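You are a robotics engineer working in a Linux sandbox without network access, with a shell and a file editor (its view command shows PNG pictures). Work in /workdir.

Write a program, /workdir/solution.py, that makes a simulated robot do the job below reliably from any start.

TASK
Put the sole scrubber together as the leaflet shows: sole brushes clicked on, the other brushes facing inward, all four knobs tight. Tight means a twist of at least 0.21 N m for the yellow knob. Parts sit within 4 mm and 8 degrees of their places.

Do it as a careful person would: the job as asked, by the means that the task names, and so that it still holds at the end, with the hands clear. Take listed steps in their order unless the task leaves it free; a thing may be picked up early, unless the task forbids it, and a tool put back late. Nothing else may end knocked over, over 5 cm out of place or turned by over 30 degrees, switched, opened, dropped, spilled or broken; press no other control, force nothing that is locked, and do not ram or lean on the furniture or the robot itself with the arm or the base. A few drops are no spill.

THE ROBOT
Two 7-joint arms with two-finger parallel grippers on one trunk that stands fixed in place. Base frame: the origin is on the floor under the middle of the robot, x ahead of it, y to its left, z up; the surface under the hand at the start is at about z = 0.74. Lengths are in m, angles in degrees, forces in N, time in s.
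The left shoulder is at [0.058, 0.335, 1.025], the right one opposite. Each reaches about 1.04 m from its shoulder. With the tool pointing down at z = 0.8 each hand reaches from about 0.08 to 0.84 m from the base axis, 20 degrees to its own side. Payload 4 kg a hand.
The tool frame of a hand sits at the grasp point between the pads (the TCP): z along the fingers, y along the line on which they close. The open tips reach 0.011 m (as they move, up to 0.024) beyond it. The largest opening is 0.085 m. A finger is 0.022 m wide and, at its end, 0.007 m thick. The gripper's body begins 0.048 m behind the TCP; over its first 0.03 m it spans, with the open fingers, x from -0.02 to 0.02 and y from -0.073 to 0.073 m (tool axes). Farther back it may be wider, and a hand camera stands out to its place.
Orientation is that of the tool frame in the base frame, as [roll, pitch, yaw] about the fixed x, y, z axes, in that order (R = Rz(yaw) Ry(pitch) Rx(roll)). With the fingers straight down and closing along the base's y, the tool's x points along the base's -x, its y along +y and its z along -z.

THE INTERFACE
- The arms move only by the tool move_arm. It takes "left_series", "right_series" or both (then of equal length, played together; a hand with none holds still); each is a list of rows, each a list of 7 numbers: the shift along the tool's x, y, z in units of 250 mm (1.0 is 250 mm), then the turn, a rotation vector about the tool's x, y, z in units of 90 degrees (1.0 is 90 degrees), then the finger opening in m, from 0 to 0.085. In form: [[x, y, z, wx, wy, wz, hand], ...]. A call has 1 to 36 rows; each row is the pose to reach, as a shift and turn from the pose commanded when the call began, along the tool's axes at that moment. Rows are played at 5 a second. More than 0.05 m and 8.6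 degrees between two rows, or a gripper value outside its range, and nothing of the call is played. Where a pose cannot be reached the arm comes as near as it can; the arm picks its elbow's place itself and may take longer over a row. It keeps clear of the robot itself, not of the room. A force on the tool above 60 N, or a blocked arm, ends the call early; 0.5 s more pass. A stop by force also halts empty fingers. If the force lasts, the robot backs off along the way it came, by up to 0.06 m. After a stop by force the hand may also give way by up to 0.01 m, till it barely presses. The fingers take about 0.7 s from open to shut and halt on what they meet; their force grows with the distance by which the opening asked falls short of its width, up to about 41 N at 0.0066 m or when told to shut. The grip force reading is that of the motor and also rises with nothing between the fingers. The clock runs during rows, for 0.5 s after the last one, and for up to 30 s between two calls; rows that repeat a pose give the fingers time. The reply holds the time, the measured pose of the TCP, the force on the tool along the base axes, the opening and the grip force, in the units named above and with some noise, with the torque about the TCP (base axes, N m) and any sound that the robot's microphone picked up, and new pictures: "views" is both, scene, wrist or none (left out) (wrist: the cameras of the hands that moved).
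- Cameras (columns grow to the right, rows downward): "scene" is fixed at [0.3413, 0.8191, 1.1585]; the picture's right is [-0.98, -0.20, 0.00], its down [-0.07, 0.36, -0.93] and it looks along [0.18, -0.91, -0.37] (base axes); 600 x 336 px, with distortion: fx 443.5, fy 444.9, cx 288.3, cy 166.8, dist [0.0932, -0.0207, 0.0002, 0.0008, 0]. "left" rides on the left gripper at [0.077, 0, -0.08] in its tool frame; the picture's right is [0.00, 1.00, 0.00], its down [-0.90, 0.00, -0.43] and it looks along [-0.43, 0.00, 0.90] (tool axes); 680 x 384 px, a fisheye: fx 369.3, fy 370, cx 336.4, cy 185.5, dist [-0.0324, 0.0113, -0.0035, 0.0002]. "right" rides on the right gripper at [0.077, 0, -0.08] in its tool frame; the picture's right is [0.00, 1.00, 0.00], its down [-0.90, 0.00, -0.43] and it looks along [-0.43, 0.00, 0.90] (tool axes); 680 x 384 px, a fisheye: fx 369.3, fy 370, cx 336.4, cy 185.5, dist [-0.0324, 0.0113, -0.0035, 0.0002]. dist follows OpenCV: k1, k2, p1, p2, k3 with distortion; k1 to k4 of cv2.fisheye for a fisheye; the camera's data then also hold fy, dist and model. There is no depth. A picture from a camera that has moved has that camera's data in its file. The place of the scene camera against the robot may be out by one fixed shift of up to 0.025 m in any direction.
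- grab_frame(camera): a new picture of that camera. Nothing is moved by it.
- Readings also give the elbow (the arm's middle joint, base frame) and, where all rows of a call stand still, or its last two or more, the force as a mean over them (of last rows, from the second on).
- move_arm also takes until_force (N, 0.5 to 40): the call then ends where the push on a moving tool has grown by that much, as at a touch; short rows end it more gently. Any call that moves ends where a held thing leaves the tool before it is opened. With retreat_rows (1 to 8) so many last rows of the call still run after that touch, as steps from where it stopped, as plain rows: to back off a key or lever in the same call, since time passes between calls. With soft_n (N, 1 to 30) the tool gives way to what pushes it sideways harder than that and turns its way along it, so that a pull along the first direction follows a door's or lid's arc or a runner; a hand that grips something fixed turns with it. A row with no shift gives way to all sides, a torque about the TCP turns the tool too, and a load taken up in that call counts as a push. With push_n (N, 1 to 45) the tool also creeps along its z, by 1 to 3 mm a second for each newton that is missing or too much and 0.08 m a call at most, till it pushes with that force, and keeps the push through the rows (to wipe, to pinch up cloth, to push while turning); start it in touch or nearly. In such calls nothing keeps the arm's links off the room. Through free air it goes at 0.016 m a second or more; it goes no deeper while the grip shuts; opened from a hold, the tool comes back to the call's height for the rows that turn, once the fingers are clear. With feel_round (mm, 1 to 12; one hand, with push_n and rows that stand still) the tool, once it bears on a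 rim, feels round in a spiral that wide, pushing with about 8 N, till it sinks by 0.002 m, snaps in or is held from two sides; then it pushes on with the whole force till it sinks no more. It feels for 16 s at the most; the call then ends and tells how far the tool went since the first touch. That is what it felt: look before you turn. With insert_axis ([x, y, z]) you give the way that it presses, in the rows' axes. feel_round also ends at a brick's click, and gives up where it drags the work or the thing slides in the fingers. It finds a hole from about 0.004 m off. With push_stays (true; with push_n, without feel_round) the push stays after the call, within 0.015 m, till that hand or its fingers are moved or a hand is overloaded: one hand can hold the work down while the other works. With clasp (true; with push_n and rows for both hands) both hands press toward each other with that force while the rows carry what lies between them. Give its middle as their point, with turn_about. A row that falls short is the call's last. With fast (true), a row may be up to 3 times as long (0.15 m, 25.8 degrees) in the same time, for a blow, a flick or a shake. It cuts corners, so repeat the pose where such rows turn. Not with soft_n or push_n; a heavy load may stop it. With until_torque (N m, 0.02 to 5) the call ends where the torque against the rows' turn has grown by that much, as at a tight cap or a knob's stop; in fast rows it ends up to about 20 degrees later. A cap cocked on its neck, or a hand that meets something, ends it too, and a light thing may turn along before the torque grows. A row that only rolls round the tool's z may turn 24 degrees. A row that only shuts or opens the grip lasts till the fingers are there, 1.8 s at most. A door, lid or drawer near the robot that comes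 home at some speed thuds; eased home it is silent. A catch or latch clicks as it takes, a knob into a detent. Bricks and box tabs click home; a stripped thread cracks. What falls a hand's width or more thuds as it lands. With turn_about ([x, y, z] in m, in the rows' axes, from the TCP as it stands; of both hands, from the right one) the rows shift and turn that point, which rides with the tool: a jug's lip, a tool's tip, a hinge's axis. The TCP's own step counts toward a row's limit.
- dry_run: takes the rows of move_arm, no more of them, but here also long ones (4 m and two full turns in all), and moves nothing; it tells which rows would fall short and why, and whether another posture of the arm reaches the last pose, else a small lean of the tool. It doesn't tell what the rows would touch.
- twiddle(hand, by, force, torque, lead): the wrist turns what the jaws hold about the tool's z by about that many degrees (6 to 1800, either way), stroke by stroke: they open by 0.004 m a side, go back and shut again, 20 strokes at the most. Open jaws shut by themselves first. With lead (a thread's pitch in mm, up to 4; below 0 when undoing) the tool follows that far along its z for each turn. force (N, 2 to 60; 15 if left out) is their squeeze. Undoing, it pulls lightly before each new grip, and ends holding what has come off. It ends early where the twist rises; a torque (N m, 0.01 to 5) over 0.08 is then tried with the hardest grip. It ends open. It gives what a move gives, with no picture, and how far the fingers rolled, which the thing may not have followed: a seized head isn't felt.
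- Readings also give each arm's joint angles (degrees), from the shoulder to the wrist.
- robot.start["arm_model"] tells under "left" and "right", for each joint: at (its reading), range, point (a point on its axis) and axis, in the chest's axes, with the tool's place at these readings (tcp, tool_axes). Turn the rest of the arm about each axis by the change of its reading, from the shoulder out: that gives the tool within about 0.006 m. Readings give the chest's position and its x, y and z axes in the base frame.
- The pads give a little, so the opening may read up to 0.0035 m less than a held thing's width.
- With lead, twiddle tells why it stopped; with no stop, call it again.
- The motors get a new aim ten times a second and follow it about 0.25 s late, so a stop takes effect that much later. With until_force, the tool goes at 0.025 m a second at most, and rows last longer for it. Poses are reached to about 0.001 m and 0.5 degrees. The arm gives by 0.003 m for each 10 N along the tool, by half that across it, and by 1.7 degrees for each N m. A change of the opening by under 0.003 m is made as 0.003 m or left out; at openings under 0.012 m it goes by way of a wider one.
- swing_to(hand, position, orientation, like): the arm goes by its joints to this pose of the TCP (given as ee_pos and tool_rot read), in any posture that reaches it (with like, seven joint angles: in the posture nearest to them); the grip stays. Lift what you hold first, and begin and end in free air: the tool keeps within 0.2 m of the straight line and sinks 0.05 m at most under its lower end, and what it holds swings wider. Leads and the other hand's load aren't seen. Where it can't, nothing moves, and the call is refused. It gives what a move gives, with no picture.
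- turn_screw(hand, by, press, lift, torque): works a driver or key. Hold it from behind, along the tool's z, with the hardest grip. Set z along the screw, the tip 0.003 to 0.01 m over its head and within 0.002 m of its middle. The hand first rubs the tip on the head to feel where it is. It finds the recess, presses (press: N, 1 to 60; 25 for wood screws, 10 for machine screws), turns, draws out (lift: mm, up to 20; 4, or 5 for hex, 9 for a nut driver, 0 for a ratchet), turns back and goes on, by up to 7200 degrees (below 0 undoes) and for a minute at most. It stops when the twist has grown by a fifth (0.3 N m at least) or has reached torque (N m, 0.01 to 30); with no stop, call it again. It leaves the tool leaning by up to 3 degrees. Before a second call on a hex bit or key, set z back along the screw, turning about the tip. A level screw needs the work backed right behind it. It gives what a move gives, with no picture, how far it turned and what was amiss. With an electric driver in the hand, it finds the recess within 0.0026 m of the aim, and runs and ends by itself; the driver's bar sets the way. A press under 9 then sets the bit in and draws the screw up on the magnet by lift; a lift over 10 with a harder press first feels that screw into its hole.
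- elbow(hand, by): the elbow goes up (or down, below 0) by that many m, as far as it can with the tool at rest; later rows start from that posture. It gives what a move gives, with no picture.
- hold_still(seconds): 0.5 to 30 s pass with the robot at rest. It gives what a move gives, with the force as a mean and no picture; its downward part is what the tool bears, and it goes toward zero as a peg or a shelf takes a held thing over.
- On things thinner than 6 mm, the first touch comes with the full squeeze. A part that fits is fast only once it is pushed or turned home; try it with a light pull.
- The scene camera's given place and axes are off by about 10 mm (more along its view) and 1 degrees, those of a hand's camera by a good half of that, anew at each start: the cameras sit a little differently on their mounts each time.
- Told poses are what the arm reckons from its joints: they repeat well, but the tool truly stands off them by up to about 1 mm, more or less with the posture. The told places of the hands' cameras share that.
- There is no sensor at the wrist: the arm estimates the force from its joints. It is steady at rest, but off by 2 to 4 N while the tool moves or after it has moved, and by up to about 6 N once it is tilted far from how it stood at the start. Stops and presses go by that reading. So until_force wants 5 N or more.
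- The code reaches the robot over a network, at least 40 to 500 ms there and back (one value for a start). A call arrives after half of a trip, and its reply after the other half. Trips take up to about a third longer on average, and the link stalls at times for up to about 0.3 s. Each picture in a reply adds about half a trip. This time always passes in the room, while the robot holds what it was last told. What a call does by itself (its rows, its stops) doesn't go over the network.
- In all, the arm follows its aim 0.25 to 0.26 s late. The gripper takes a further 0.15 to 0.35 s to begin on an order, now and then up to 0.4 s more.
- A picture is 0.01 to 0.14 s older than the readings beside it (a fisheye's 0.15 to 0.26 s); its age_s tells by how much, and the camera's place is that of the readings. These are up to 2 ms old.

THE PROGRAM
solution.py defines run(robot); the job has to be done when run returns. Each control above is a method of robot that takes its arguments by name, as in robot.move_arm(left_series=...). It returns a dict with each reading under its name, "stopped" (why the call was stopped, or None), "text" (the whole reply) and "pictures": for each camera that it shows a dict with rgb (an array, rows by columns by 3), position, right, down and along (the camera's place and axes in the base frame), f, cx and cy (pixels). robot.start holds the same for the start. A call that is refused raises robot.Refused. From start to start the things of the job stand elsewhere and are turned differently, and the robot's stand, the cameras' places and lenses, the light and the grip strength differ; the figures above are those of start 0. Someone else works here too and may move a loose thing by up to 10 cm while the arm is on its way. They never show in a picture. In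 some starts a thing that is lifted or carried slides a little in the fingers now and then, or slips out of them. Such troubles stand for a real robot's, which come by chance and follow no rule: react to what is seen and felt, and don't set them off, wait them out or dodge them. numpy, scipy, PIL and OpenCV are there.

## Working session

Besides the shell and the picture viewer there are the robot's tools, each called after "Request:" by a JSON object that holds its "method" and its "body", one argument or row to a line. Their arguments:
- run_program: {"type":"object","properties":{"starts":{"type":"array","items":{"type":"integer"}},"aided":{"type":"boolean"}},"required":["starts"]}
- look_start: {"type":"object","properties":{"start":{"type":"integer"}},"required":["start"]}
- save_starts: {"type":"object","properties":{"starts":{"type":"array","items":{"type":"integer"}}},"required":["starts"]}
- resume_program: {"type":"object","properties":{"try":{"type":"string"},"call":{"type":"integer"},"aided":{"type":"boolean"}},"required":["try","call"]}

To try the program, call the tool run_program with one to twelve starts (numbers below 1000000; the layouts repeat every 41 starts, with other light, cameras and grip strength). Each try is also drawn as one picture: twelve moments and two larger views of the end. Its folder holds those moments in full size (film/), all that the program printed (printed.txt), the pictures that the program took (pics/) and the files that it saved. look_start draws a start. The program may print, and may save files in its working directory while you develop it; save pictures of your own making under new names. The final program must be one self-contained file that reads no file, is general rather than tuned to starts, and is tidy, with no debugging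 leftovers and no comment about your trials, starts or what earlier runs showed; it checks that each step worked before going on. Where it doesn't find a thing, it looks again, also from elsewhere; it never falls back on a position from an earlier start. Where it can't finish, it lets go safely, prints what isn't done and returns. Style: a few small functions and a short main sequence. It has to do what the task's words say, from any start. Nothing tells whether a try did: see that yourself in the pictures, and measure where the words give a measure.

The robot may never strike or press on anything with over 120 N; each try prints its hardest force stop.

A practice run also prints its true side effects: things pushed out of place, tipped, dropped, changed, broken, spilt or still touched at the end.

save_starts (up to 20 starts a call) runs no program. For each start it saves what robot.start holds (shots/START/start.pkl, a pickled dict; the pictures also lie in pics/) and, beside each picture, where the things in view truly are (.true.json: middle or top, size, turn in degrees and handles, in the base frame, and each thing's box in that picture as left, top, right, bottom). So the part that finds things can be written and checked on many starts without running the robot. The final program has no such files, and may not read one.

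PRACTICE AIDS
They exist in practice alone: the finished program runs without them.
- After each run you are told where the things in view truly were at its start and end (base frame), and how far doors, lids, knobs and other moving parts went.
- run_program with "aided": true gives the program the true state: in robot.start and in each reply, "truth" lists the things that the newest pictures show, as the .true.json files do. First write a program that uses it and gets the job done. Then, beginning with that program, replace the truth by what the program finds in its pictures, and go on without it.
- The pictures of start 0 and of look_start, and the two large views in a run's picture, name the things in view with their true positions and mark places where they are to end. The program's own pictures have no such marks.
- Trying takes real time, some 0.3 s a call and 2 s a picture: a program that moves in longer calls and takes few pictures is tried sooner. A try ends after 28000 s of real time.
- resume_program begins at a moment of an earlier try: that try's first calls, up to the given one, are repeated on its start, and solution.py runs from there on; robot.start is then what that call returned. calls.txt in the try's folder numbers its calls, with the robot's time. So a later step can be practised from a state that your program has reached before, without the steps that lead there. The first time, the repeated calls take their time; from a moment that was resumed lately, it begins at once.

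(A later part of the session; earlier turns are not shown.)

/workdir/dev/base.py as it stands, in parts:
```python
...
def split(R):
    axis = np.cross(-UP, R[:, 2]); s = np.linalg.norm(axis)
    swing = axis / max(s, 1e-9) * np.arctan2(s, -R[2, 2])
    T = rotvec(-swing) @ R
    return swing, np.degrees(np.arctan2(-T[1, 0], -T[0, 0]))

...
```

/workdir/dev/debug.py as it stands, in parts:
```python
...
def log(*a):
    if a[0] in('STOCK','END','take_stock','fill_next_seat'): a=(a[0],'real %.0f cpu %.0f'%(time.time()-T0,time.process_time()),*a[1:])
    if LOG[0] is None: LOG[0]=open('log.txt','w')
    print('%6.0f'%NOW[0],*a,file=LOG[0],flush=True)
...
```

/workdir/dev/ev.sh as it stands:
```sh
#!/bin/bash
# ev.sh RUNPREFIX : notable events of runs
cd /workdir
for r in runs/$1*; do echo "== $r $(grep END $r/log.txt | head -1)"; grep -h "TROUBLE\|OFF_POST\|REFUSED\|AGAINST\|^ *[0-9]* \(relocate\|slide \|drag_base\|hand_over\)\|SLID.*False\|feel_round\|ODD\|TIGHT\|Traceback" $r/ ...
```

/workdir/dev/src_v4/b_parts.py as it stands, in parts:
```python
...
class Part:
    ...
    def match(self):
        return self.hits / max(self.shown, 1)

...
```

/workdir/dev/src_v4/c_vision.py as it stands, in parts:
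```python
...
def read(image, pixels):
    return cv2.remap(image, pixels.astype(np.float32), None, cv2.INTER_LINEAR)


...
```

Request:
{"method": "run_program", "body": {
  "starts": [43,45,47,48],
  "aided": true
}}

```text
start 43: the program ran to its end; ended at 1383 s after 484 calls; force stops 0; side effects: none; picture: runs/042_start43/film.png
truly, at the start (base frame, m): scrubber base middle [0.595, -0.078, 0.792], turned -91.0 degrees; red toe brush middle [0.389, -0.04, 0.756], turned 80.0 degrees; blue side brush middle [0.629, -0.251, 0.76], turned -97.0 degrees; blue side brush middle [0.671, -0.346, 0.76], turned 86.0 degrees; spacer sleeve middle [0.538, 0.079, 0.759], turned 144.0 degrees; spacer sleeve middle [0.389, 0.044, 0.759], turned 61.0 degrees; spacer sleeve middle [0.415, -0.144, 0.759], turned 16.0 degrees; spacer sleeve middle [0.518, -0.348, 0.759], turned -43.0 degrees; black sole brush middle [0.648, 0.1, 0.758], turned -92.0 degrees; cream sole brush middle [0.632, 0.249, 0.758], turned -91.0 degrees; black sole brush middle [0.657, 0.157, 0.758], turned -95.0 degrees; yellow knob middle [0.466, 0.075, 0.75], turned -6.0 degrees; yellow knob middle [0.413, 0.099, 0.75], turned -168.0 degrees; yellow knob middle [0.423, -0.235, 0.75], turned 118.0 degrees; yellow knob middle [0.483, -0.257, 0.75], turned 133.0 degrees; red tape gun middle [0.547, 0.374, 0.769], turned 10.0 degrees
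truly, at the end (base frame, m): scrubber base middle [0.574, -0.096, 0.792], turned -80.0 degrees; red toe brush middle [0.654, -0.082, 0.8], turned -80.0 degrees; blue side brush middle [0.548, -0.019, 0.813], turned -79.0 degrees; blue side brush middle [0.577, -0.177, 0.813], turned 100.0 degrees; spacer sleeve middle [0.631, -0.181, 0.773], turned 5.0 degrees; spacer sleeve middle [0.597, 0.004, 0.774], turned -79.0 degrees; spacer sleeve middle [0.494, -0.015, 0.773], turned 58.0 degrees; spacer sleeve middle [0.529, -0.2, 0.773], turned -61.0 degrees; black sole brush middle [0.571, -0.144, 0.772], turned 100.0 degrees; cream sole brush middle [0.563, -0.098, 0.772], turned -80.0 degrees; black sole brush middle [0.554, -0.052, 0.772], turned -79.0 degrees; yellow knob middle [0.495, -0.015, 0.85], turned -124.0 degrees; yellow knob middle [0.529, -0.2, 0.843], turned 166.0 degrees; yellow knob middle [0.423, -0.235, 0.75], turned 118.0 degrees; yellow knob middle [0.631, -0.181, 0.843], turned 165.0 degrees; brown carton right bottom flap middle [0.458, 0.57, 0.744], turned to -0.0 degrees (shut 90.0, open 0.0)
truly, parts that move: brown carton right bottom flap turns from 90 (shut) to 0 (open) degrees: -0 at the start, -0 to -0 on the way, -0 at the end; brown carton back bottom flap turns from 90 (shut) to 0 (open) degrees: 0 at the start, 0 to 0 on the way, 0 at the end
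the black sole brush is not where it was
the right arm fell short
the right arm was stopped in row 3 (right hand): the arm was blocked; the commanded pose is now the measured one
the right arm was stopped in row 3 (right hand): the arm was blocked; the commanded pose is now the measured one
the right arm was stopped in row 2 (right hand): the arm was blocked; the commanded pose is now the measured one
the right arm was stopped in row 2 (right hand): the arm was blocked; the commanded pose is now the measured one
the right arm was stopped in row 2 (right hand): the arm was blocked; the commanded pose is now the measured one
the right arm was stopped in row 2 (right hand): the arm was blocked; the commanded pose is now the measured one
the knob slipped out of the fingers
Not done: knob, knob

start 45: the program ran to its end; ended at 1893 s after 485 calls; force stops 0; side effects: none; picture: runs/042_start45/film.png
truly, at the start (base frame, m): scrubber base middle [0.679, -0.021, 0.792], turned -89.0 degrees; red toe brush middle [0.528, 0.191, 0.756], turned 130.0 degrees; blue side brush middle [0.708, -0.246, 0.76], turned 85.0 degrees; blue side brush middle [0.553, -0.344, 0.76], turned 172.0 degrees; spacer sleeve middle [0.554, -0.202, 0.759], turned 177.0 degrees; spacer sleeve middle [0.637, 0.297, 0.759], turned -29.0 degrees; spacer sleeve middle [0.48, -0.08, 0.759], turned 44.0 degrees; spacer sleeve middle [0.623, -0.177, 0.759], turned -156.0 degrees; black sole brush middle [0.764, 0.145, 0.758], turned 89.0 degrees; cream sole brush middle [0.744, 0.265, 0.758], turned -93.0 degrees; black sole brush middle [0.737, 0.195, 0.758], turned -90.0 degrees; yellow knob middle [0.466, -0.003, 0.75], turned 15.0 degrees; yellow knob middle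 [0.491, 0.063, 0.75], turned 104.0 degrees; yellow knob middle [0.499, -0.169, 0.75], turned 10.0 degrees; yellow knob middle [0.481, -0.268, 0.75], turned 155.0 degrees; red tape gun middle [0.647, 0.424, 0.769], turned 10.0 degrees
truly, at the end (base frame, m): scrubber base middle [0.654, -0.024, 0.792], turned -90.0 degrees; red toe brush middle [0.737, -0.023, 0.8], turned -90.0 degrees; blue side brush middle [0.641, -0.105, 0.813], turned 90.0 degrees; blue side brush middle [0.641, 0.057, 0.813], turned -90.0 degrees; spacer sleeve middle [0.59, -0.118, 0.773], turned -35.0 degrees; spacer sleeve middle [0.59, 0.071, 0.773], turned -178.0 degrees; spacer sleeve middle [0.694, 0.071, 0.773], turned -76.0 degrees; spacer sleeve middle [0.694, -0.118, 0.773], turned 174.0 degrees; black sole brush middle [0.642, -0.071, 0.772], turned 90.0 degrees; cream sole brush middle [0.642, -0.024, 0.772], turned -90.0 degrees; black sole brush middle [0.642, 0.023, 0.772], turned -90.0 degrees; yellow knob middle [0.694, 0.07, 0.843], turned 94.0 degrees; yellow knob middle [0.59, 0.07, 0.843], turned 154.0 degrees; yellow knob middle [0.694, -0.118, 0.843], turned 35.0 degrees; yellow knob middle [0.59, -0.118, 0.843], turned 36.0 degrees; brown carton right bottom flap middle [0.558, 0.62, 0.744], turned to -0.0 degrees (shut 90.0, open 0.0)
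truly, parts that move: brown carton right bottom flap turns from 90 (shut) to 0 (open) degrees: -0 at the start, -0 to -0 on the way, -0 at the end
The scrubber is together.

start 47: the program ran to its end; ended at 1600 s after 423 calls; force stops 0; side effects: none; picture: runs/042_start47/film.png
truly, at the start (base frame, m): scrubber base middle [0.636, -0.016, 0.792], turned -89.0 degrees; red toe brush middle [0.515, 0.164, 0.782], turned 180.0 degrees; blue side brush middle [0.537, -0.3, 0.76], turned -78.0 degrees; blue side brush middle [0.72, -0.22, 0.76], turned 50.0 degrees; spacer sleeve middle [0.518, -0.191, 0.759], turned -90.0 degrees; spacer sleeve middle [0.456, 0.039, 0.759], turned -127.0 degrees; spacer sleeve middle [0.481, -0.053, 0.759], turned 79.0 degrees; spacer sleeve middle [0.476, 0.117, 0.759], turned 0.0 degrees; black sole brush middle [0.717, 0.149, 0.758], turned -82.0 degrees; cream sole brush middle [0.706, 0.283, 0.758], turned -72.0 degrees; black sole brush middle [0.68, 0.215, 0.758], turned -92.0 degrees; yellow knob middle [0.424, -0.054, 0.75], turned -146.0 degrees; yellow knob middle [0.429, 0.168, 0.75], turned 176.0 degrees; yellow knob middle [0.601, -0.179, 0.75], turned 154.0 degrees; yellow knob middle [0.802, -0.074, 0.75], turned 153.0 degrees
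truly, at the end (base frame, m): scrubber base middle [0.635, -0.016, 0.792], turned -89.0 degrees; red toe brush middle [0.718, -0.014, 0.8], turned -90.0 degrees; blue side brush middle [0.622, 0.065, 0.813], turned -90.0 degrees; blue side brush middle [0.624, -0.097, 0.813], turned 91.0 degrees; spacer sleeve middle [0.571, -0.111, 0.773], turned -119.0 degrees; spacer sleeve middle [0.675, 0.078, 0.773], turned 54.0 degrees; spacer sleeve middle [0.676, -0.109, 0.773], turned -13.0 degrees; spacer sleeve middle [0.57, 0.077, 0.773], turned 1.0 degrees; black sole brush middle [0.623, 0.031, 0.772], turned -89.0 degrees; cream sole brush middle [0.623, -0.016, 0.772], turned -90.0 degrees; black sole brush middle [0.624, -0.063, 0.772], turned -89.0 degrees; yellow knob middle [0.674, 0.078, 0.843], turned -85.0 degrees; yellow knob middle [0.572, -0.111, 0.843], turned 157.0 degrees; yellow knob middle [0.676, -0.11, 0.843], turned -146.0 degrees; yellow knob middle [0.57, 0.077, 0.843], turned 154.0 degrees; brown carton right bottom flap middle [0.508, 0.62, 0.744], turned to -0.0 degrees (shut 90.0, open 0.0)
truly, parts that move: brown carton right bottom flap turns from 90 (shut) to 0 (open) degrees: -0 at the start, -0 to -0 on the way, -0 at the end
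The scrubber is together.

start 48: the program ran to its end; ended at 2290 s after 608 calls; force stops 0; side effects: none; picture: runs/042_start48/film.png
truly, at the start (base frame, m): scrubber base middle [0.662, -0.078, 0.792], turned -90.0 degrees; red toe brush middle [0.546, 0.068, 0.756], turned -1.0 degrees; blue side brush middle [0.687, -0.253, 0.76], turned -93.0 degrees; blue side brush middle [0.753, -0.402, 0.76], turned 50.0 degrees; spacer sleeve middle [0.544, -0.227, 0.759], turned -31.0 degrees; spacer sleeve middle [0.482, -0.15, 0.759], turned -28.0 degrees; spacer sleeve middle [0.545, -0.315, 0.759], turned -134.0 degrees; spacer sleeve middle [0.437, -0.045, 0.759], turned -132.0 degrees; black sole brush middle [0.692, 0.085, 0.758], turned -93.0 degrees; cream sole brush middle [0.687, 0.247, 0.758], turned -88.0 degrees; black sole brush middle [0.71, 0.14, 0.758], turned -86.0 degrees; yellow knob middle [0.429, 0.149, 0.75], turned -8.0 degrees; yellow knob middle [0.498, 0.181, 0.75], turned -128.0 degrees; yellow knob middle [0.441, -0.202, 0.75], turned 21.0 degrees; yellow knob middle [0.446, -0.344, 0.75], turned -12.0 degrees; lace spool middle [0.585, -0.54, 0.752], turned 90.0 degrees
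truly, at the end (base frame, m): scrubber base middle [0.628, -0.08, 0.792], turned -90.0 degrees; red toe brush middle [0.708, -0.081, 0.8], turned -90.0 degrees; blue side brush middle [0.616, 0.001, 0.813], turned -90.0 degrees; blue side brush middle [0.615, -0.161, 0.813], turned 90.0 degrees; spacer sleeve middle [0.668, 0.015, 0.773], turned -120.0 degrees; spacer sleeve middle [0.668, -0.174, 0.773], turned 52.0 degrees; spacer sleeve middle [0.563, -0.174, 0.773], turned -164.0 degrees; spacer sleeve middle [0.564, 0.014, 0.773], turned 138.0 degrees; black sole brush middle [0.616, -0.033, 0.772], turned -90.0 degrees; cream sole brush middle [0.616, -0.08, 0.772], turned -90.0 degrees; black sole brush middle [0.616, -0.127, 0.772], turned -90.0 degrees; yellow knob middle [0.564, 0.014, 0.843], turned -148.0 degrees; yellow knob middle [0.668, 0.014, 0.843], turned -147.0 degrees; yellow knob middle [0.668, -0.174, 0.843], turned 36.0 degrees; yellow knob middle [0.564, -0.174, 0.843], turned 36.0 degrees; brown carton right bottom flap middle [0.508, 0.57, 0.744], turned to -0.0 degrees (shut 90.0, open 0.0)
truly, parts that move: brown carton right bottom flap turns from 90 (shut) to 0 (open) degrees: -0 at the start, -0 to -0 on the way, -0 at the end; brown carton back bottom flap turns from 90 (shut) to 0 (open) degrees: 0 at the start, 0 to 0 on the way, 0 at the end
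the fingers did not close on the sleeve as they should
the sleeve does not go into its place
the sleeve did not come down as it should
The scrubber is together.
```

```bash
cd /workdir; dev/ev.sh 042; grep -n "TROUBLE" runs/042_start43/log.txt | head -3; cat dev/cl.sh
```

```text
== runs/042_start43   1383 END real 1561 cpu 95
 ODD red toe brush [0.389, -0.04, 0.756] yaw 80.0 tilt 90| 124 CHECK cream sole brush moved 0.0 -1.4,0.2,7.0 y1 t0 m0.21/89 AGAINST| 141 CHECK black sole brush moved 0.0 -9.0,29.9,0.0 y2 t0 m0.00/107 AGAINST| 141 TROUBLE the black sole brush is not where it was| ODD red toe brush [0.389, -0.04, 0.756] yaw 80.0 tilt 90| 308 CHECK black sole brush moved 0.0 -1.3,0.4,-0.4 y-0 t0 m0.17/94 AGAINST| 340 CHECK black sole brush moved 0.0 0.9,0.6,-0.3 y0 t0 m0.36/69 AGAINST| 375 hand_over left| 447 round8| 656 round8| 725 OFF_POST| 742 round8| 742 SLID knob False [-0.5 0.9 -0.4] turn 2.0| 757 OFF_POST| 764 round8| 769 OFF_POST| 786 round8| 786 SLID knob False [-1.2 1.3 -0.2] turn 2.4| 801 OFF_POST| 818 round8| 818 SLID knob False [-0.2 2.1 -0.1] turn 1.5| 836 OFF_POST| 844 round8| 1061 TIGHT 7| 1305 TIGHT 7| 1341 OFF_POST| 1358 round8| 1358 SLID knob False [-1.8 0.3 -0.3] turn 1.5| 1360 TROUBLE the right arm fell short| 1362 TROUBLE the right arm was stopped in row 3 (right hand): the arm was blocked; the c| 1365 TROUBLE the right arm was stopped in row 3 (right hand): the arm was blocked; the c| 1368 TROUBLE the right arm was stopped in row 2 (right hand): the arm was blocked; the c| 1370 TROUBLE the right arm was stopped in row 2 (right hand): the arm was blocked; the c| 1373 TROUBLE the right arm was stopped in row 2 (right hand): the arm was blocked; the c| 1375 TROUBLE the right arm was stopped in row 2 (right hand): the arm was blocked; the c| 1378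 TROUBLE the knob slipped out of the fingers
== runs/042_start45   1893 END real 2249 cpu 32
 ODD red toe brush [0.528, 0.191, 0.756] yaw 130.0 tilt 90| 102 drag_base| 187 round30| 231 round30| 304 hand_over left| 626 round8| 647 round8| 701 round8| 753 OFF_POST| 770 round8| 770 SLID knob False [-1.4 1. -0.4] turn 1.0| 791 OFF_POST| 808 round8| 808 SLID knob False [-1.5 1. -0.9] turn 1.3| 829 OFF_POST| 836 round8| 843 OFF_POST| 860 round8| 860 SLID knob False [-1. 1.5 -0.7] turn 1.2| 1100 TIGHT 7| 1360 TIGHT 7| 1623 TIGHT 7| 1885 TIGHT 7
== runs/042_start47   1600 END real 1981 cpu 28
 152 round30| 199 round30| 204 relocate knob base| 296 round8| 500 round8| 529 CHECK side brush moved 0.0 1.3,-0.0,0.5 y-0 t-1 m0.24/103 AGAINST| 556 round8| 802 TIGHT 7| 845 OFF_POST| 851 round8| 1074 TIGHT 7| 1324 TIGHT 7| 1365 OFF_POST| 1375 round8| 1595 TIGHT 7
== runs/042_start48   2290 END real 2945 cpu 96
 ODD red toe brush [0.546, 0.068, 0.756] yaw -1.0 tilt 65| 101 drag_base| 203 CHECK black sole brush moved 0.0 0.1,1.1,-0.5 y-0 t0 m0.18/95 AGAINST| 281 hand_over left| 342 CHECK toe brush moved 0.0 -1.0,1.0,-0.2 y0 t-1 m0.39/61 AGAINST| 352 round8| 476 TROUBLE the fingers did not close on the sleeve as they should| 677 round8| 677 SLID sleeve False [-0.1 -0.2 12.3] turn 0.7| 707 round8| 726 round8| 726 SLID sleeve False [ 0.7 1.1 11.8] turn 1.3| 755 round8| 774 round8| 774 SLID sleeve False [ 0.9 0.8 11.1] turn 0.5| 804 round8| 824 round8| 824 SLID sleeve False [-0.1 1.1 10.8] turn 1.2| 827 TROUBLE the sleeve does not go into its place| 845 TROUBLE the sleeve did not come down as it should| 1126 round8| 1169 round8| 1179 round8| 1452 TIGHT 7| 1491 OFF_POST| 1498 round8| 1504 OFF_POST| 1522 round8| 1522 SLID knob False [-0.8 0. 0.2] turn 2.1| 1760 TIGHT 7| 2019 TIGHT 7| 2283 TIGHT 7
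93:   141 TROUBLE the black sole brush is not where it was
737:  1360 TROUBLE the right arm fell short
740:  1362 TROUBLE the right arm was stopped in row 3 (right hand): the arm was blocked; the commanded pose is now the measured one
#!/bin/bash
awk -v a=$2 -v b=$3 '$1+0>=a&&$1+0<=b&&$1~/^[0-9]+$/' runs/$1/log.txt | sed 's/stopped in row \([0-9]*\) ([a-z]* hand): the force on the tool changed.*/TOUCH \1/; s/  */ /g; s/move_ //; s/.until_force.: /f/' | cut -c1-${4:-200}
```

View /workdir/runs/042_start43/film.png

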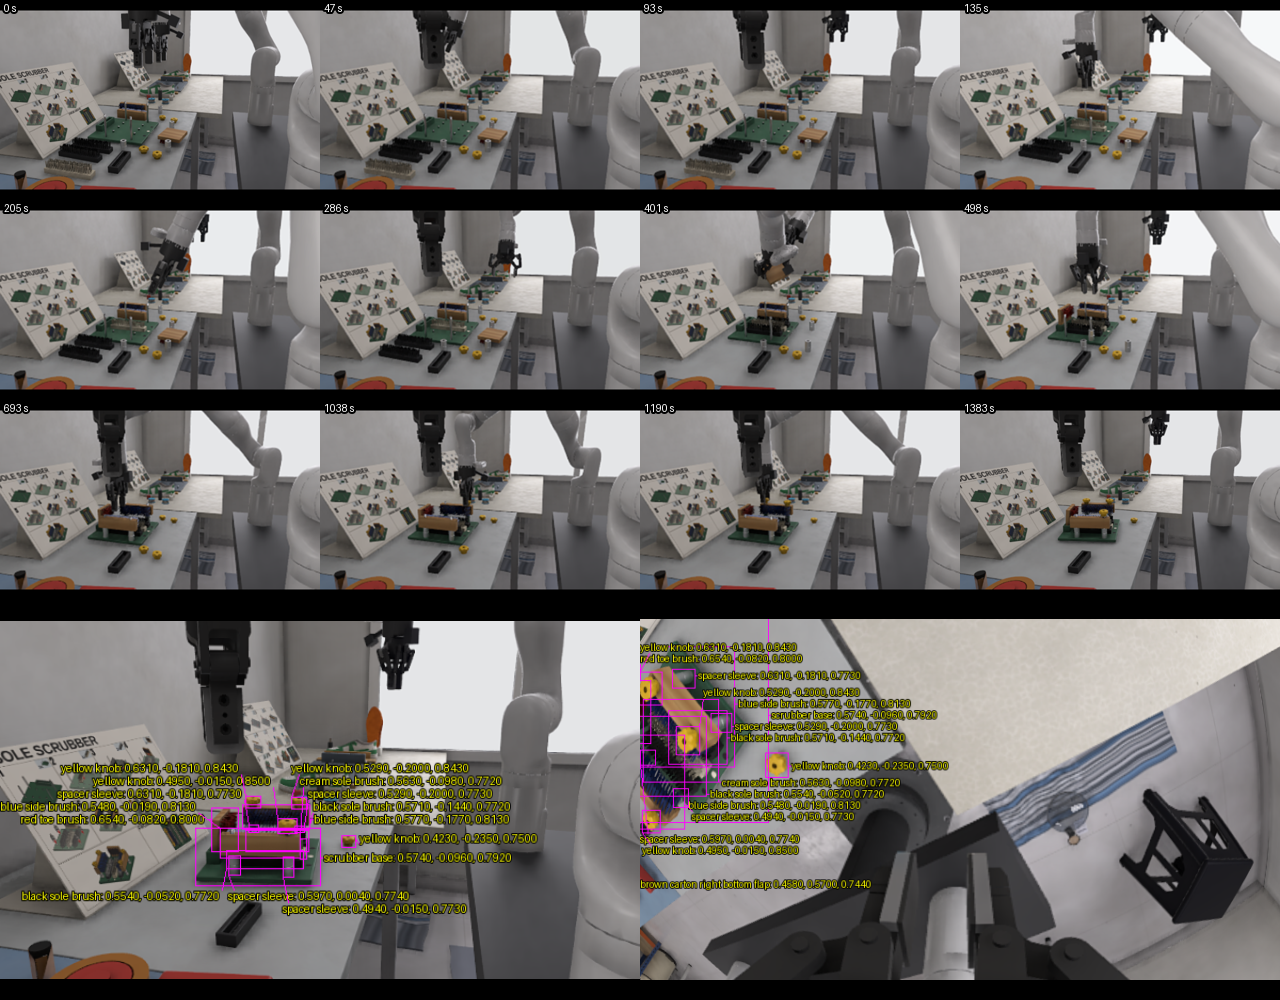

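```bash
cd /workdir && dev/cl.sh 042_start43 1322 1383 210; echo; dev/cl.sh 042_start43 712 850 190 | grep -v look
```

```text
 1322 #455 r [0.4658, 0.0736, 0.7661] [180, 0, 114] w 0.0285 F [1, 1, 2] J [-1, 2, 68] 
 1324 #456 r [0.4663, 0.0737, 0.8969] [180, 0, 114] w 0.0285 F [0, 0, 1] J [-3, 2, 67] 
 1324 mount knob
 1329 #457 r [0.5318, 0.0166, 0.8958] [180, 0, -1] w 0.0285 F [-1, 1, 2] J [26, -20, -24] 
 1329 #458 look r pic93
 1329 CHECK base moved 1.3 -0.2,-1.5,0.0 y0 t0 m0.92/48 
 1330 #459 r [0.5322, 0.016, 0.8829] [180, 0, -1] w 0.0285 F [0, 1, 1] J [26, -20, -24] 
 1331 #460 r [0.5324, 0.0161, 0.884] [180, 0, -1] w 0.0285 F [0, 1, 1] J [26, -20, -24] 
 1331 #461 look r pic94
 1331 CHECK knob moved 2.1 0.3,0.0,0.8 y-0 t0 m0.91/34 
 1331 INHAND before -1.6,0.1,-0.1 y-0 t0 m1.00/50 
 1331 CHECK base moved 0.4 -0.1,-1.1,0.0 y0 t0 m0.88/48 
 1332 #462 r [0.5319, 0.016, 0.8805] [-180, 0, -1] w 0.0285 F [-1, 0, 2] J [25, -20, -23] 
 1332 slide_on right
 1336 #463 r {f6} [0.5322, 0.0161, 0.8687] [-180, 0, -1] w 0.0285 F [-1, 1, 2] J [25, -20, -23] TOUCH 18
 1338 #464 r {f6} [0.5331, 0.0163, 0.8695] [-180, 0, 0] w 0.0285 F [-1, 0, 2] J [25, -20, -23] TOUCH 4
 1340 #465 r {f6} [0.5285, 0.0162, 0.8693] [-179, -1, -1] w 0.0285 F [1, 1, 1] J [25, -20, -23] TOUCH 6
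 1341 #466 r [0.5308, 0.0162, 0.8688] [-180, 0, -1] w 0.0285 F [0, 1, 2] J [25, -20, -23] 
 1341 OFF_POST
 1358 #467 r {'push_n': 8, 'feel_round': 4} [0.5307, 0.0168, 0.8658] [-180, 0, -2] w 0.0285 F [7, -11, 9] J [24, -19, -26] ['the right tool went since the first touch: [-0.0001, 0.0002, -0.0004]']
 1358 SLID knob False [-1.8 0.3 -0.3] turn 1.5
 1359 #468 r [0.5271, 0.017, 0.8661] [180, 0, -2] w 0.0285 F [10, -7, -17] J [24, -19, -26] 
 1360 #469 r [0.5244, 0.0163, 0.8661] [179, 1, -2] w 0.0285 F [5, -6, -21] J [24, -19, -26] 
 1360 TROUBLE the right arm fell short
 1360 free_hands
 1362 #470 r [0.5191, 0.012, 0.8668] [178, 3, -2] w 0.0288 F [0, 0, 0] J [23, -18, -27] stopped in row 3 (right hand): the arm was blocked; the commanded pose is now the measured one 
 1362 TROUBLE the right arm was stopped in row 3 (right hand): the arm was blocked; the commanded pose is now the measured one
 1362 free_hands
 1363 #471 r [0.5159, 0.0056, 0.8722] [176, 5, -2] w 0.0293 F [2, -2, -24] J [23, -17, -27] 
 1365 #472 r [0.5137, 0.0063, 0.8687] [176, 5, -2] w 0.0293 F [-1, 2, -21] J [22, -17, -28] stopped in row 3 (right hand): the arm was blocked; the commanded pose is now the measured one 
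 1365 TROUBLE the right arm was stopped in row 3 (right hand): the arm was blocked; the commanded pose is now the measured one
 1365 free_hands
 1366 #473 r [0.5133, 0.0009, 0.8782] [174, 6, -3] w 0.0295 F [3, -1, -22] J [23, -16, -28] 
 1368 #474 r [0.5096, 0.0015, 0.8719] [174, 6, -3] w 0.0295 F [1, 2, -20] J [22, -16, -28] stopped in row 2 (right hand): the arm was blocked; the commanded pose is now the measured one 
 1368 TROUBLE the right arm was stopped in row 2 (right hand): the arm was blocked; the commanded pose is now the measured one
 1368 free_hands
 1369 #475 r [0.5091, -0.0038, 0.88] [173, 7, -3] w 0.03 F [3, -1, -24] J [22, -15, -29] 
 1370 #476 r [0.5058, -0.0036, 0.8752] [172, 8, -3] w 0.03 F [-1, 2, -20] J [22, -15, -29] stopped in row 2 (right hand): the arm was blocked; the commanded pose is now the measured one 
 1370 TROUBLE the right arm was stopped in row 2 (right hand): the arm was blocked; the commanded pose is now the measured one
 1370 free_hands
 1371 #477 r [0.5066, -0.0088, 0.8843] [171, 9, -3] w 0.03 F [3, -2, -23] J [22, -14, -29] 
 1373 #478 r [0.5027, -0.0075, 0.8776] [171, 9, -3] w 0.03 F [-1, 1, -20] J [21, -14, -30] stopped in row 2 (right hand): the arm was blocked; the commanded pose is now the measured one 
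 1373 TROUBLE the right arm was stopped in row 2 (right hand): the arm was blocked; the commanded pose is now the measured one
 1373 free_hands
 1374 #479 r [0.5037, -0.012, 0.8865] [170, 10, -3] w 0.0305 F [3, -3, -23] J [22, -13, -30] 
 1375 #480 r [0.4986, -0.0101, 0.8778] [170, 10, -3] w 0.03 F [-1, 1, -19] J [21, -14, -30] stopped in row 2 (right hand): the arm was blocked; the commanded pose is now the measured one 
 1375 TROUBLE the right arm was stopped in row 2 (right hand): the arm was blocked; the commanded pose is now the measured one
 1375 free_hands
 1376 #481 r [0.499, -0.0133, 0.891] [169, 11, -4] w 0.0288 F [3, -2, -22] J [21, -13, -30] 
 1378 #482 r [0.5042, -0.0037, 0.9285] [172, 9, -3] w 0.0147 F [1, 0, -2] J [21, -13, -30] stopped in row 2 (right hand): the held thing left the tool; the commanded pose is now the measured one 
 1378 TROUBLE the knob slipped out of the fingers
 1378 free_hands
 1379 #483 r [0.5035, -0.0041, 0.9569] [172, 9, -3] w 0.0187 F [0, 1, 0] J [21, -12, -30] 
 1383 #484 swing r [0.3591, -0.5, 1.1002] [-180, 0, -30] w 0.0187 F [2, 0, 2] J [2, 0, 0] 
 1383 END real 1561 cpu 95

 713 #337 r [0.5294, -0.1711, 0.8949] [-180, 0, -1] w 0.0288 F [1, 0, 2] J [2, -2, -18] 
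 713 CHECK base moved 0.8 0.3,-0.9,0.0 y-0 t0 m0.98/85 
 714 #339 r [0.5291, -0.1712, 0.8849] [-180, 0, -2] w 0.0288 F [0, 1, 2] J [2, -2, -18] 
 715 #340 r [0.5295, -0.172, 0.8848] [180, 0, -1] w 0.0288 F [0, 1, 2] J [3, -1, -18] 
 715 CHECK knob moved 1.2 -0.3,-0.1,1.0 y-1 t0 m0.94/34 
 715 INHAND before -1.5,-0.1,0.7 y-1 t0 m1.00/50 
 715 CHECK base moved 0.1 0.3,-0.8,0.0 y-0 t0 m0.95/86 
 716 #342 r [0.528, -0.1714, 0.8816] [-180, 0, -2] w 0.0288 F [1, 1, 2] J [2, -2, -18] 
 716 slide_on right
 720 #343 r {f6} [0.5283, -0.1711, 0.8675] [-179, 1, -2] w 0.0285 F [2, 2, -2] J [2, -3, -18] TOUCH 18
 722 #344 r {f6} [0.529, -0.1711, 0.8684] [-179, 1, -2] w 0.0285 F [0, 0, 2] J [2, -3, -17] TOUCH 4
 724 #345 r {f6} [0.5258, -0.1712, 0.8708] [-179, 0, -2] w 0.0285 F [1, -1, 2] J [2, -2, -18] TOUCH 6
 725 #346 r [0.5275, -0.1709, 0.8695] [-179, 1, -2] w 0.0285 F [0, -1, 2] J [2, -2, -18] 
 725 OFF_POST
 742 #347 r {'push_n': 8, 'feel_round': 4} [0.5284, -0.1707, 0.8667] [-180, 1, -3] w 0.0285 F [-13, -9, 13] J [2, -2, -19] ['the right tool went since the first touch: [0.0002, 0.0002, -0.00
 742 SLID knob False [-0.5 0.9 -0.4] turn 2.0
 743 #348 r [0.5346, -0.1666, 0.8813] [-180, 1, -3] w 0.0285 F [0, 0, 1] J [2, -2, -19] 
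 744 #349 r [0.5277, -0.1711, 0.8852] [-180, 1, -3] w 0.0285 F [0, 2, 1] J [2, -2, -19] 
 744 show right
 745 #350 r [0.5286, -0.1704, 0.8972] [-180, 1, -3] w 0.0285 F [0, 0, 0] J [2, -2, -19] 
 746 #351 r [0.5288, -0.1716, 0.8977] [180, 0, -1] w 0.0285 F [0, 0, 0] J [2, -1, -19] 
 746 CHECK base moved 0.5 0.6,-1.2,0.0 y-0 t0 m0.94/87 
 747 #353 r [0.5288, -0.1725, 0.8833] [180, 0, -2] w 0.0285 F [1, 0, 2] J [2, -2, -19] 
 748 #354 r [0.5301, -0.1722, 0.8858] [180, 0, -2] w 0.0285 F [1, 0, 1] J [2, -2, -19] 
 748 CHECK knob moved 1.6 0.3,-0.2,0.8 y-0 t-2 m0.91/34 
 748 INHAND before -0.9,-0.2,-0.3 y-0 t-2 m1.00/50 
 748 CHECK base moved 0.4 0.2,-1.2,0.0 y-0 t0 m0.97/86 
 749 #356 r [0.5295, -0.1725, 0.8811] [180, 0, -1] w 0.0285 F [1, 1, 1] J [2, -1, -18] 
 749 slide_on right
 753 #357 r {f6} [0.5283, -0.1708, 0.8666] [-180, 1, -1] w 0.0285 F [1, 1, -3] J [2, -2, -18] TOUCH 18
 755 #358 r {f6} [0.5303, -0.1713, 0.8701] [180, 0, -1] w 0.0285 F [-1, 0, 4] J [2, -2, -18] TOUCH 4
 756 #359 r {f6} [0.5279, -0.1711, 0.8673] [-180, 1, -1] w 0.0285 F [1, 1, 1] J [2, -2, -18] TOUCH 6
 757 #360 r [0.5284, -0.1719, 0.8689] [180, 1, -1] w 0.0285 F [1, 0, 1] J [2, -2, -18] 
 757 OFF_POST
 764 #361 r {'push_n': 8, 'feel_round': 4} [0.5278, -0.1714, 0.867] [-179, 0, 0] w 0.0285 F [0, 0, 2] J [2, -2, -17] stopped in row 4 (right hand): it sank and bears again, or is held from t
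 765 #362 r {f6} [0.5278, -0.1714, 0.867] [-179, 0, 0] w 0.0285 F [0, 0, 2] J [2, -2, -17] TOUCH 3
 766 #363 r {f6} [0.5286, -0.1712, 0.867] [-179, 0, 0] w 0.0285 F [0, -1, 2] J [2, -2, -17] TOUCH 4
 768 #364 r {f6} [0.5275, -0.1714, 0.8674] [-179, 0, 0] w 0.0285 F [1, 0, 2] J [2, -2, -17] TOUCH 4
 769 #365 r [0.5274, -0.1712, 0.8672] [-180, -1, 0] w 0.0285 F [1, 0, 2] J [2, -2, -18] 
 769 OFF_POST
 786 #366 r {'push_n': 8, 'feel_round': 4} [0.5279, -0.171, 0.8669] [-180, 1, 1] w 0.0285 F [2, 2, 7] J [1, -1, -16] ['the right tool went since the first touch: [0.0003, 0.0002, -0.0003]']
 786 SLID knob False [-1.2 1.3 -0.2] turn 2.4
 787 #367 r [0.5259, -0.1718, 0.8807] [-180, 1, 1] w 0.0285 F [1, 0, 0] J [1, -1, -16] 
 788 #368 r [0.5279, -0.1715, 0.8853] [-180, 1, 1] w 0.0285 F [0, 0, 0] J [1, -1, -16] 
 788 show right
 789 #369 r [0.5277, -0.1712, 0.8976] [-180, 1, 1] w 0.0285 F [-1, 0, 0] J [1, -1, -16] 
 790 #370 r [0.5291, -0.1719, 0.8967] [-180, 0, -1] w 0.0285 F [-1, 0, 0] J [2, -2, -18] 
 790 CHECK base moved 0.0 0.1,-1.3,0.0 y-0 t0 m0.95/87 
 791 #372 r [0.5295, -0.1726, 0.8836] [180, 0, -1] w 0.0285 F [-1, 0, 2] J [2, -1, -19] 
 792 #373 r [0.5293, -0.1724, 0.8854] [180, 0, -1] w 0.0285 F [-1, 0, 1] J [2, -1, -18] 
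 792 CHECK knob moved 1.6 0.1,0.5,0.7 y0 t-1 m0.94/34 
 792 INHAND before -0.7,0.5,-0.7 y0 t-1 m1.00/50 
 792 CHECK base moved 0.1 0.0,-1.2,0.0 y-0 t0 m0.97/86 
 793 #375 r [0.5287, -0.1722, 0.8811] [-180, 0, -1] w 0.0285 F [0, 0, 1] J [2, -2, -18] 
 793 slide_on right
 797 #376 r {f6} [0.5285, -0.1716, 0.867] [-180, 0, -1] w 0.0285 F [0, 3, 1] J [2, -2, -18] TOUCH 17
 799 #377 r {f6} [0.5299, -0.1725, 0.8695] [-180, 0, -1] w 0.0285 F [0, 1, 2] J [2, -2, -18] TOUCH 4
 800 #378 r {f6} [0.5268, -0.1715, 0.869] [-180, 0, -1] w 0.0285 F [1, 0, 3] J [2, -1, -19] TOUCH 5
 801 #379 r [0.5282, -0.1716, 0.8677] [-180, 0, -1] w 0.0285 F [0, 3, 1] J [2, -2, -18] 
 801 OFF_POST
 818 #380 r {'push_n': 8, 'feel_round': 4} [0.5289, -0.1703, 0.867] [179, 1, 0] w 0.0285 F [-10, -10, 12] J [2, -1, -19] ['the right tool went since the first touch: [0.0004, 0.0013, 0.0002]
 818 SLID knob False [-0.2 2.1 -0.1] turn 1.5
 820 #381 r [0.5326, -0.1644, 0.881] [180, 1, 0] w 0.0285 F [1, -1, 1] J [2, -1, -19] 
 820 #382 r [0.5288, -0.1702, 0.8853] [179, 1, 0] w 0.0285 F [1, -1, 1] J [2, -1, -19] 
 820 show right
 822 #383 r [0.5287, -0.17, 0.8969] [179, 1, 0] w 0.0285 F [0, 0, 2] J [2, -1, -19] 
 822 #384 r [0.5293, -0.1723, 0.8971] [-180, 0, -2] w 0.0285 F [0, 0, 2] J [2, -2, -19] 
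 822 CHECK base moved 0.3 0.3,-1.5,0.0 y-0 t0 m0.97/87 
 824 #386 r [0.5301, -0.1729, 0.8843] [-180, 0, -1] w 0.0285 F [0, 0, 1] J [2, -1, -18] 
 825 #387 r [0.5292, -0.172, 0.8849] [180, 0, -1] w 0.0285 F [0, 0, 1] J [2, -1, -19] 
 825 CHECK knob moved 1.7 0.2,-0.1,1.1 y-0 t0 m0.97/34 
 825 INHAND before -0.8,-0.1,-0.2 y-0 t0 m1.00/50 
 825 CHECK base moved 0.2 0.4,-1.3,0.0 y-0 t0 m0.98/86 
 826 #389 r [0.5296, -0.1733, 0.8814] [-180, 0, -1] w 0.0285 F [0, 0, 1] J [2, -1, -18] 
 826 slide_on right
 830 #390 r {f6} [0.5296, -0.1736, 0.8703] [-180, 0, -1] w 0.0285 F [0, 0, 3] J [2, -2, -18] TOUCH 16
 832 #391 r {f6} [0.5388, -0.1734, 0.8704] [-180, 0, -1] w 0.0285 F [1, 0, 2] J [2, -2, -18] 
 834 #392 r {f6} [0.5203, -0.1736, 0.8705] [-180, 0, -1] w 0.0285 F [2, 0, 2] J [2, -1, -18] 
 836 #393 r [0.5294, -0.1735, 0.8703] [-180, 0, -1] w 0.0285 F [0, 1, 2] J [2, -1, -18] 
 836 OFF_POST
 844 #394 r {'push_n': 8, 'feel_round': 4} [0.5286, -0.1712, 0.8664] [180, 0, -1] w 0.0285 F [0, 1, 1] J [2, -1, -18] stopped in row 4 (right hand): it sank and bears again, or is held from 
 845 #395 r {f6} [0.5286, -0.1712, 0.8664] [-180, 0, -1] w 0.0285 F [0, 1, 1] J [2, -1, -18] TOUCH 3
 847 #396 r {f6} [0.5286, -0.1712, 0.8664] [180, 0, -1] w 0.0285 F [0, 1, 1] J [2, -1, -18] TOUCH 3
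 848 #397 r {f6} [0.5286, -0.1712, 0.8664] [-180, 0, -1] w 0.0285 F [0, 1, 1] J [2, -1, -18] TOUCH 3
 849 #398 r [0.5286, -0.1712, 0.8664] [-180, 0, -1] w 0.0285 F [0, 1, 1] J [2, -1, -18] 
 849 ON_POST
 849 SLID knob True [-0.9 1.4 -0.7] turn 0.4
 849 finish_step knob right
```

```bash
cd /workdir && cat > dev/kn.py <<'E'
import re,sys,glob,numpy as np
for f in sorted(sum([glob.glob('runs/%s*/log.txt'%a) for a in sys.argv[1:]],[])):
    L=open(f).read().split('\n'); out=[]
    kind=None
    for i,l in enumerate(L):
        m=re.match(r'\s*\d+ mount (.*)',l)
        if m: kind=m.group(1)
        if kind=='knob' and re.match(r'\s*\d+ slide_on',l):
            blk=L[i-5:i]
            try:
                fitk=[x for x in blk if 'CHECK knob' in x][-1]; bef=[x for x in blk if 'INHAND' in x][-1]; bs=[x for x in blk if 'CHECK base' in x][-1]
            except IndexError: continue
            g=lambda x:np.array(re.search(r'(-?[\d.]+),(-?[\d.]+),(-?[\d.]+) y',x).groups(),float)
            try: k1,k0,b=g(fitk),g(bef),g(bs)
            except AttributeError: continue
            seq=''
            for x in L[i+1:i+30]:
                if 'ON_POST' in x: seq+='Y'
                if 'OFF_POST' in x: seq+='n'
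                if 'feel_round' in x: seq+='r' if 'stopped' in x else 'R'
                if 'SLID' in x or 'TROUBLE' in x: break
            used=k1 if 'TAKEN' in bef else k0
            print(f[5:16].ljust(12),'before',(k0-b)[:2].round(1),'fit',(k1-b)[:2].round(1),'used %.1f'%np.hypot(*(used-b)[:2]),'fit %.1f'%np.hypot(*(k1-b)[:2]),re.search(r' t(-?\d+)',bef).group(1),seq)
E
python3 dev/kn.py 039 040 041 042 | sed 's/  */ /g; s/_start/ /'
```

```text
039 20 before [-1.3 -0.5] fit [-1. -0.5] used 1.4 fit 1.1 0 Y
039 20 before [-0.4 1.1] fit [-0.3 1.1] used 1.2 fit 1.1 0 nrY
039 20 before [-0.6 -0.3] fit [-0.8 -0.3] used 0.7 fit 0.9 0 Y
039 20 before [0.1 0.7] fit [0.8 0.7] used 0.7 fit 1.1 -1 Y
039 25 before [-0.3 1.5] fit [-1. 1.5] used 1.5 fit 1.8 -1 Y
039 25 before [-0.8 0. ] fit [-0.2 0.1] used 0.8 fit 0.2 0 Y
039 25 before [0.9 1.2] fit [0.3 1.1] used 1.5 fit 1.1 0 Y
039 25 before [0.2 0.1] fit [-0.6 0.1] used 0.2 fit 0.6 0 Y
040 63 before [-0.1 -0.6] fit [-0.7 -0.6] used 0.6 fit 0.9 -1 Y
040 63 before [ 0.2 -0.7] fit [ 0.9 -0.7] used 0.7 fit 1.1 -1 Y
040 63 before [0.1 0.4] fit [-0.8 0.4] used 0.4 fit 0.9 0 Y
040 63 before [1.2 0.9] fit [0.3 0.9] used 1.5 fit 0.9 0 Y
040 69 before [-0.9 0.3] fit [-1. 0.3] used 0.9 fit 1.0 -1 Y
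040 69 before [-0.8 0.1] fit [-2.6 0. ] used 0.8 fit 2.6 0 Y
040 69 before [ 1.3 -0.9] fit [ 0.2 -0.9] used 1.6 fit 0.9 0 Y
041 42 before [0.3 0.5] fit [0.4 0.5] used 0.6 fit 0.6 0 Y
041 42 before [-1.2 -0.6] fit [-0.9 -1.3] used 1.3 fit 1.6 0 nrY
041 42 before [-2.2 0.1] fit [-0.8 0. ] used 2.2 fit 0.8 0 Y
041 42 before [-0.6 -1.2] fit [-1.9 1.8] used 2.6 fit 2.6 0 nrY
041 44 before [0.6 0.3] fit [-0.3 0.4] used 0.7 fit 0.5 -0 Y
041 44 before [-1.7 -0.1] fit [-0.1 -0.1] used 1.7 fit 0.1 0 nrY
041 44 before [0.1 0.7] fit [-0.3 0.7] used 0.7 fit 0.8 0 Y
041 44 before [0.2 1.1] fit [-0.2 1.1] used 1.1 fit 1.1 -1 Y
041 46 before [ 0.2 -1.4] fit [ 0.5 -1.4] used 1.4 fit 1.5 0 Y
041 46 before [-1.2 -0.8] fit [-0.5 -0.8] used 1.4 fit 0.9 0 nrY
041 46 before [ 0.5 -1.5] fit [ 1. -1.5] used 1.6 fit 1.8 0 Y
041 46 before [ 0.9 -1.7] fit [ 8.3 -1.8] used 8.5 fit 8.5 -4 r
041 46 before [ 6.7 -0.9] fit [ 6.7 -0.9] used 6.8 fit 6.8 0 r
041 46 before [ 7.1 -0.9] fit [ 7. -0.9] used 7.2 fit 7.1 0 r
041 46 before [6.3 0.1] fit [6.5 0.1] used 6.3 fit 6.5 0 r
041 46 before [ 0.9 -0.6] fit [ 0.5 -0.6] used 1.1 fit 0.8 0 Y
041 51 before [-0.8 -0.1] fit [-0.2 -0.1] used 0.8 fit 0.2 0 Y
041 51 before [-1. 0.1] fit [-1.1 0.1] used 1.0 fit 1.1 -1 Y
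041 51 before [1.7 0.9] fit [1.4 1. ] used 1.9 fit 1.7 -1 Y
041 51 before [ 1.6 -0.9] fit [ 1.8 -0.9] used 1.8 fit 2.0 -1 Y
042 43 before [-1.8 0.7] fit [-0.6 0.7] used 1.9 fit 0.9 0 nR
042 43 before [-1.1 1. ] fit [0.1 1. ] used 1.5 fit 1.0 -2 nrnR
042 43 before [-0.7 1.7] fit [0.1 1.7] used 1.8 fit 1.7 -1 nR
042 43 before [-1.2 1.2] fit [-0.2 1.2] used 1.7 fit 1.2 0 nrY
042 43 before [0.7 1.3] fit [2.5 1.3] used 1.5 fit 2.8 -1 Y
042 43 before [-1.5 1.2] fit [0.4 1.1] used 1.9 fit 1.2 0 nR
042 45 before [-1.6 0.2] fit [-0.3 0.2] used 1.6 fit 0.4 -1 nR
042 45 before [-0.6 0.1] fit [0.9 0.2] used 0.6 fit 0.9 -1 nR
042 45 before [-1. 0.] fit [1. 0.] used 1.0 fit 1.0 0 nrnR
042 45 before [-0.8 0.3] fit [0.2 0.3] used 0.9 fit 0.4 0 Y
042 45 before [-1.6 -0.9] fit [ 0.4 -0.9] used 1.8 fit 1.0 0 Y
042 45 before [-0.2 1. ] fit [2.2 1. ] used 1.0 fit 2.4 -1 Y
042 45 before [0.4 0.1] fit [2.3 0.1] used 0.4 fit 2.3 0 Y
042 47 before [-1.1 -0.2] fit [-1.5 -0.2] used 1.1 fit 1.5 0 Y
042 47 before [-1.4 2.3] fit [-1.3 2.3] used 2.7 fit 2.6 -1 nrY
042 47 before [0.1 0.2] fit [1.5 0.2] used 0.2 fit 1.5 -1 Y
042 47 before [-1. 1.1] fit [3.2 1.1] used 3.4 fit 3.4 -1 nrY
042 48 before [-0.6 -0.9] fit [-1.6 -0.9] used 1.1 fit 1.8 0 Y
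042 48 before [-1.2 0.1] fit [0.2 0.1] used 1.2 fit 0.2 0 nrnR
042 48 before [-1. -1.] fit [ 0.2 -1. ] used 1.4 fit 1.0 0 Y
042 48 before [-0.2 0.4] fit [2.3 0.4] used 2.3 fit 2.3 0 Y
042 48 before [0.5 0. ] fit [2.8 0. ] used 0.5 fit 2.8 0 Y
```

```bash
cd /workdir && dev/cl.sh 042_start45 735 880 170 | grep "f6\|push_n\|POST\|SLID\|INHAND" | sed 's/J \[[^]]*\]//; s/{.push_n.: 8, .feel_round.: 4}/ROUND/'; echo; dev/cl.sh 042_start48 1480 1545 170 | grep "f6\|push_n\|POST\|SLID\|INHAND" | sed 's/J \[[^]]*\]//; s/{.push_n.: 8, .feel_round.: 4}/ROUND/'
```

```text
 741 INHAND before -0.1,-0.4,0.1 y-0 t-1 m1.00/50 
 748 #311 r {f6} [0.5956, -0.12, 0.8695] [-180, 0, 1] w 0.0285 F [-2, -1, 3]  TOUCH 18
 750 #312 r {f6} [0.5964, -0.1198, 0.8703] [-180, 0, 1] w 0.0285 F [-2, -3, 1]  TOUCH 4
 751 #313 r {f6} [0.5941, -0.1198, 0.8685] [-180, -1, 1] w 0.0285 F [-1, -1, 2]  TOUCH 4
 753 OFF_POST
 770 #315 r ROUND [0.5946, -0.1191, 0.8666] [180, 0, 0] w 0.0285 F [-3, -3, 12]  ['the right tool went since the first touch: [-0
 770 SLID knob False [-1.4 1. -0.4] turn 1.0
 780 INHAND before 0.8,-0.7,-1.2 y-0 t-1 m1.00/50 
 786 #325 r {f6} [0.5957, -0.1199, 0.8687] [-180, 0, 1] w 0.0285 F [0, 0, 4]  TOUCH 18
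 788 #326 r {f6} [0.5965, -0.1196, 0.8692] [180, 0, 1] w 0.0285 F [-2, -2, 5]  TOUCH 3
 790 #327 r {f6} [0.5928, -0.12, 0.8696] [-180, 0, 1] w 0.0285 F [0, 1, 2]  TOUCH 4
 791 OFF_POST
 808 #329 r ROUND [0.5944, -0.1193, 0.8661] [-180, -1, 1] w 0.0285 F [5, -3, 10]  ['the right tool went since the first touch: [-
 808 SLID knob False [-1.5 1. -0.9] turn 1.3
 818 INHAND before 0.6,-0.8,-0.9 y-0 t0 m1.00/50 
 824 #339 r {f6} [0.5917, -0.1185, 0.8685] [180, 0, 0] w 0.0285 F [-1, -1, 2]  TOUCH 17
 826 #340 r {f6} [0.5923, -0.1184, 0.8694] [180, 0, 0] w 0.0285 F [-1, -1, 2]  TOUCH 3
 828 #341 r {f6} [0.5875, -0.1187, 0.8698] [180, 0, 0] w 0.0285 F [-1, -1, 3]  TOUCH 5
 829 OFF_POST
 836 #343 r ROUND [0.5897, -0.1188, 0.8665] [-180, -1, 0] w 0.0285 F [0, 0, 2]  stopped in row 4 (right hand): it sank and bears 
 838 #344 r {f6} [0.5896, -0.1187, 0.8665] [-180, -1, 0] w 0.0285 F [0, -1, 3]  TOUCH 3
 840 #345 r {f6} [0.5902, -0.1183, 0.8665] [-180, 0, 0] w 0.0285 F [-1, -2, 1]  TOUCH 4
 841 #346 r {f6} [0.5892, -0.1183, 0.8671] [-180, -2, 0] w 0.0285 F [1, 1, 2]  TOUCH 4
 843 OFF_POST
 860 #348 r ROUND [0.5905, -0.1177, 0.8663] [180, 0, 1] w 0.0285 F [-8, -9, 10]  ['the right tool went since the first touch: [0.
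 860 SLID knob False [-1. 1.5 -0.7] turn 1.2
 869 INHAND before 0.8,-0.6,-0.9 y0 t0 m1.00/50 
 876 #358 r {f6} [0.5902, -0.1183, 0.8664] [-180, 0, 0] w 0.0285 F [-1, 0, 3]  TOUCH 18
 877 #359 r {f6} [0.5903, -0.1183, 0.8664] [-180, 0, 0] w 0.0285 F [-1, 0, 3]  TOUCH 3
 879 #360 r {f6} [0.5903, -0.1183, 0.8664] [-180, 0, 0] w 0.0285 F [-1, 0, 3]  TOUCH 3
 880 ON_POST
 880 SLID knob True [-1.2 1. -0.6] turn 0.3

 1480 INHAND before -1.0,0.7,0.4 y1 t0 m1.00/50 
 1486 #499 r {f6} [0.5631, -0.1734, 0.8676] [-180, 0, 0] w 0.0284 F [-3, 0, -3]  TOUCH 17
 1488 #500 r {f6} [0.5646, -0.1733, 0.8702] [-180, 0, 0] w 0.0284 F [-1, 1, 0]  TOUCH 4
 1490 #501 r {f6} [0.5626, -0.1736, 0.869] [-180, -1, 0] w 0.0284 F [1, 0, 0]  TOUCH 5
 1491 OFF_POST
 1498 #503 r ROUND [0.5625, -0.1739, 0.8678] [-180, -1, 0] w 0.0284 F [1, 1, 1]  stopped in row 4 (right hand): it sank and bears
 1499 #504 r {f6} [0.5624, -0.1738, 0.8678] [-180, -1, 0] w 0.0284 F [1, 0, 1]  TOUCH 3
 1501 #505 r {f6} [0.5636, -0.1737, 0.8678] [-180, 0, 0] w 0.0284 F [0, 0, 1]  TOUCH 4
 1503 #506 r {f6} [0.5622, -0.1738, 0.8682] [-180, -2, 0] w 0.0284 F [0, 0, 0]  TOUCH 4
 1504 OFF_POST
 1522 #508 r ROUND [0.563, -0.1735, 0.8674] [-180, 0, 2] w 0.0284 F [3, 2, 6]  ['the right tool went since the first touch: [0.00
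 1522 SLID knob False [-0.8 0. 0.2] turn 2.1
 1530 INHAND before -0.8,-0.2,0.4 y-0 t0 m1.00/50 
 1537 #518 r {f6} [0.5632, -0.1735, 0.8675] [180, 0, 0] w 0.0284 F [0, -2, 1]  TOUCH 16
 1538 #519 r {f6} [0.5633, -0.1735, 0.8675] [180, 0, 0] w 0.0284 F [0, -2, 1]  TOUCH 3
 1540 #520 r {f6} [0.5632, -0.1735, 0.8675] [180, 0, 0] w 0.0284 F [1, -1, 1]  TOUCH 4
 1541 ON_POST
 1541 SLID knob True [-0.6 -0. 0.3] turn 0.4
```

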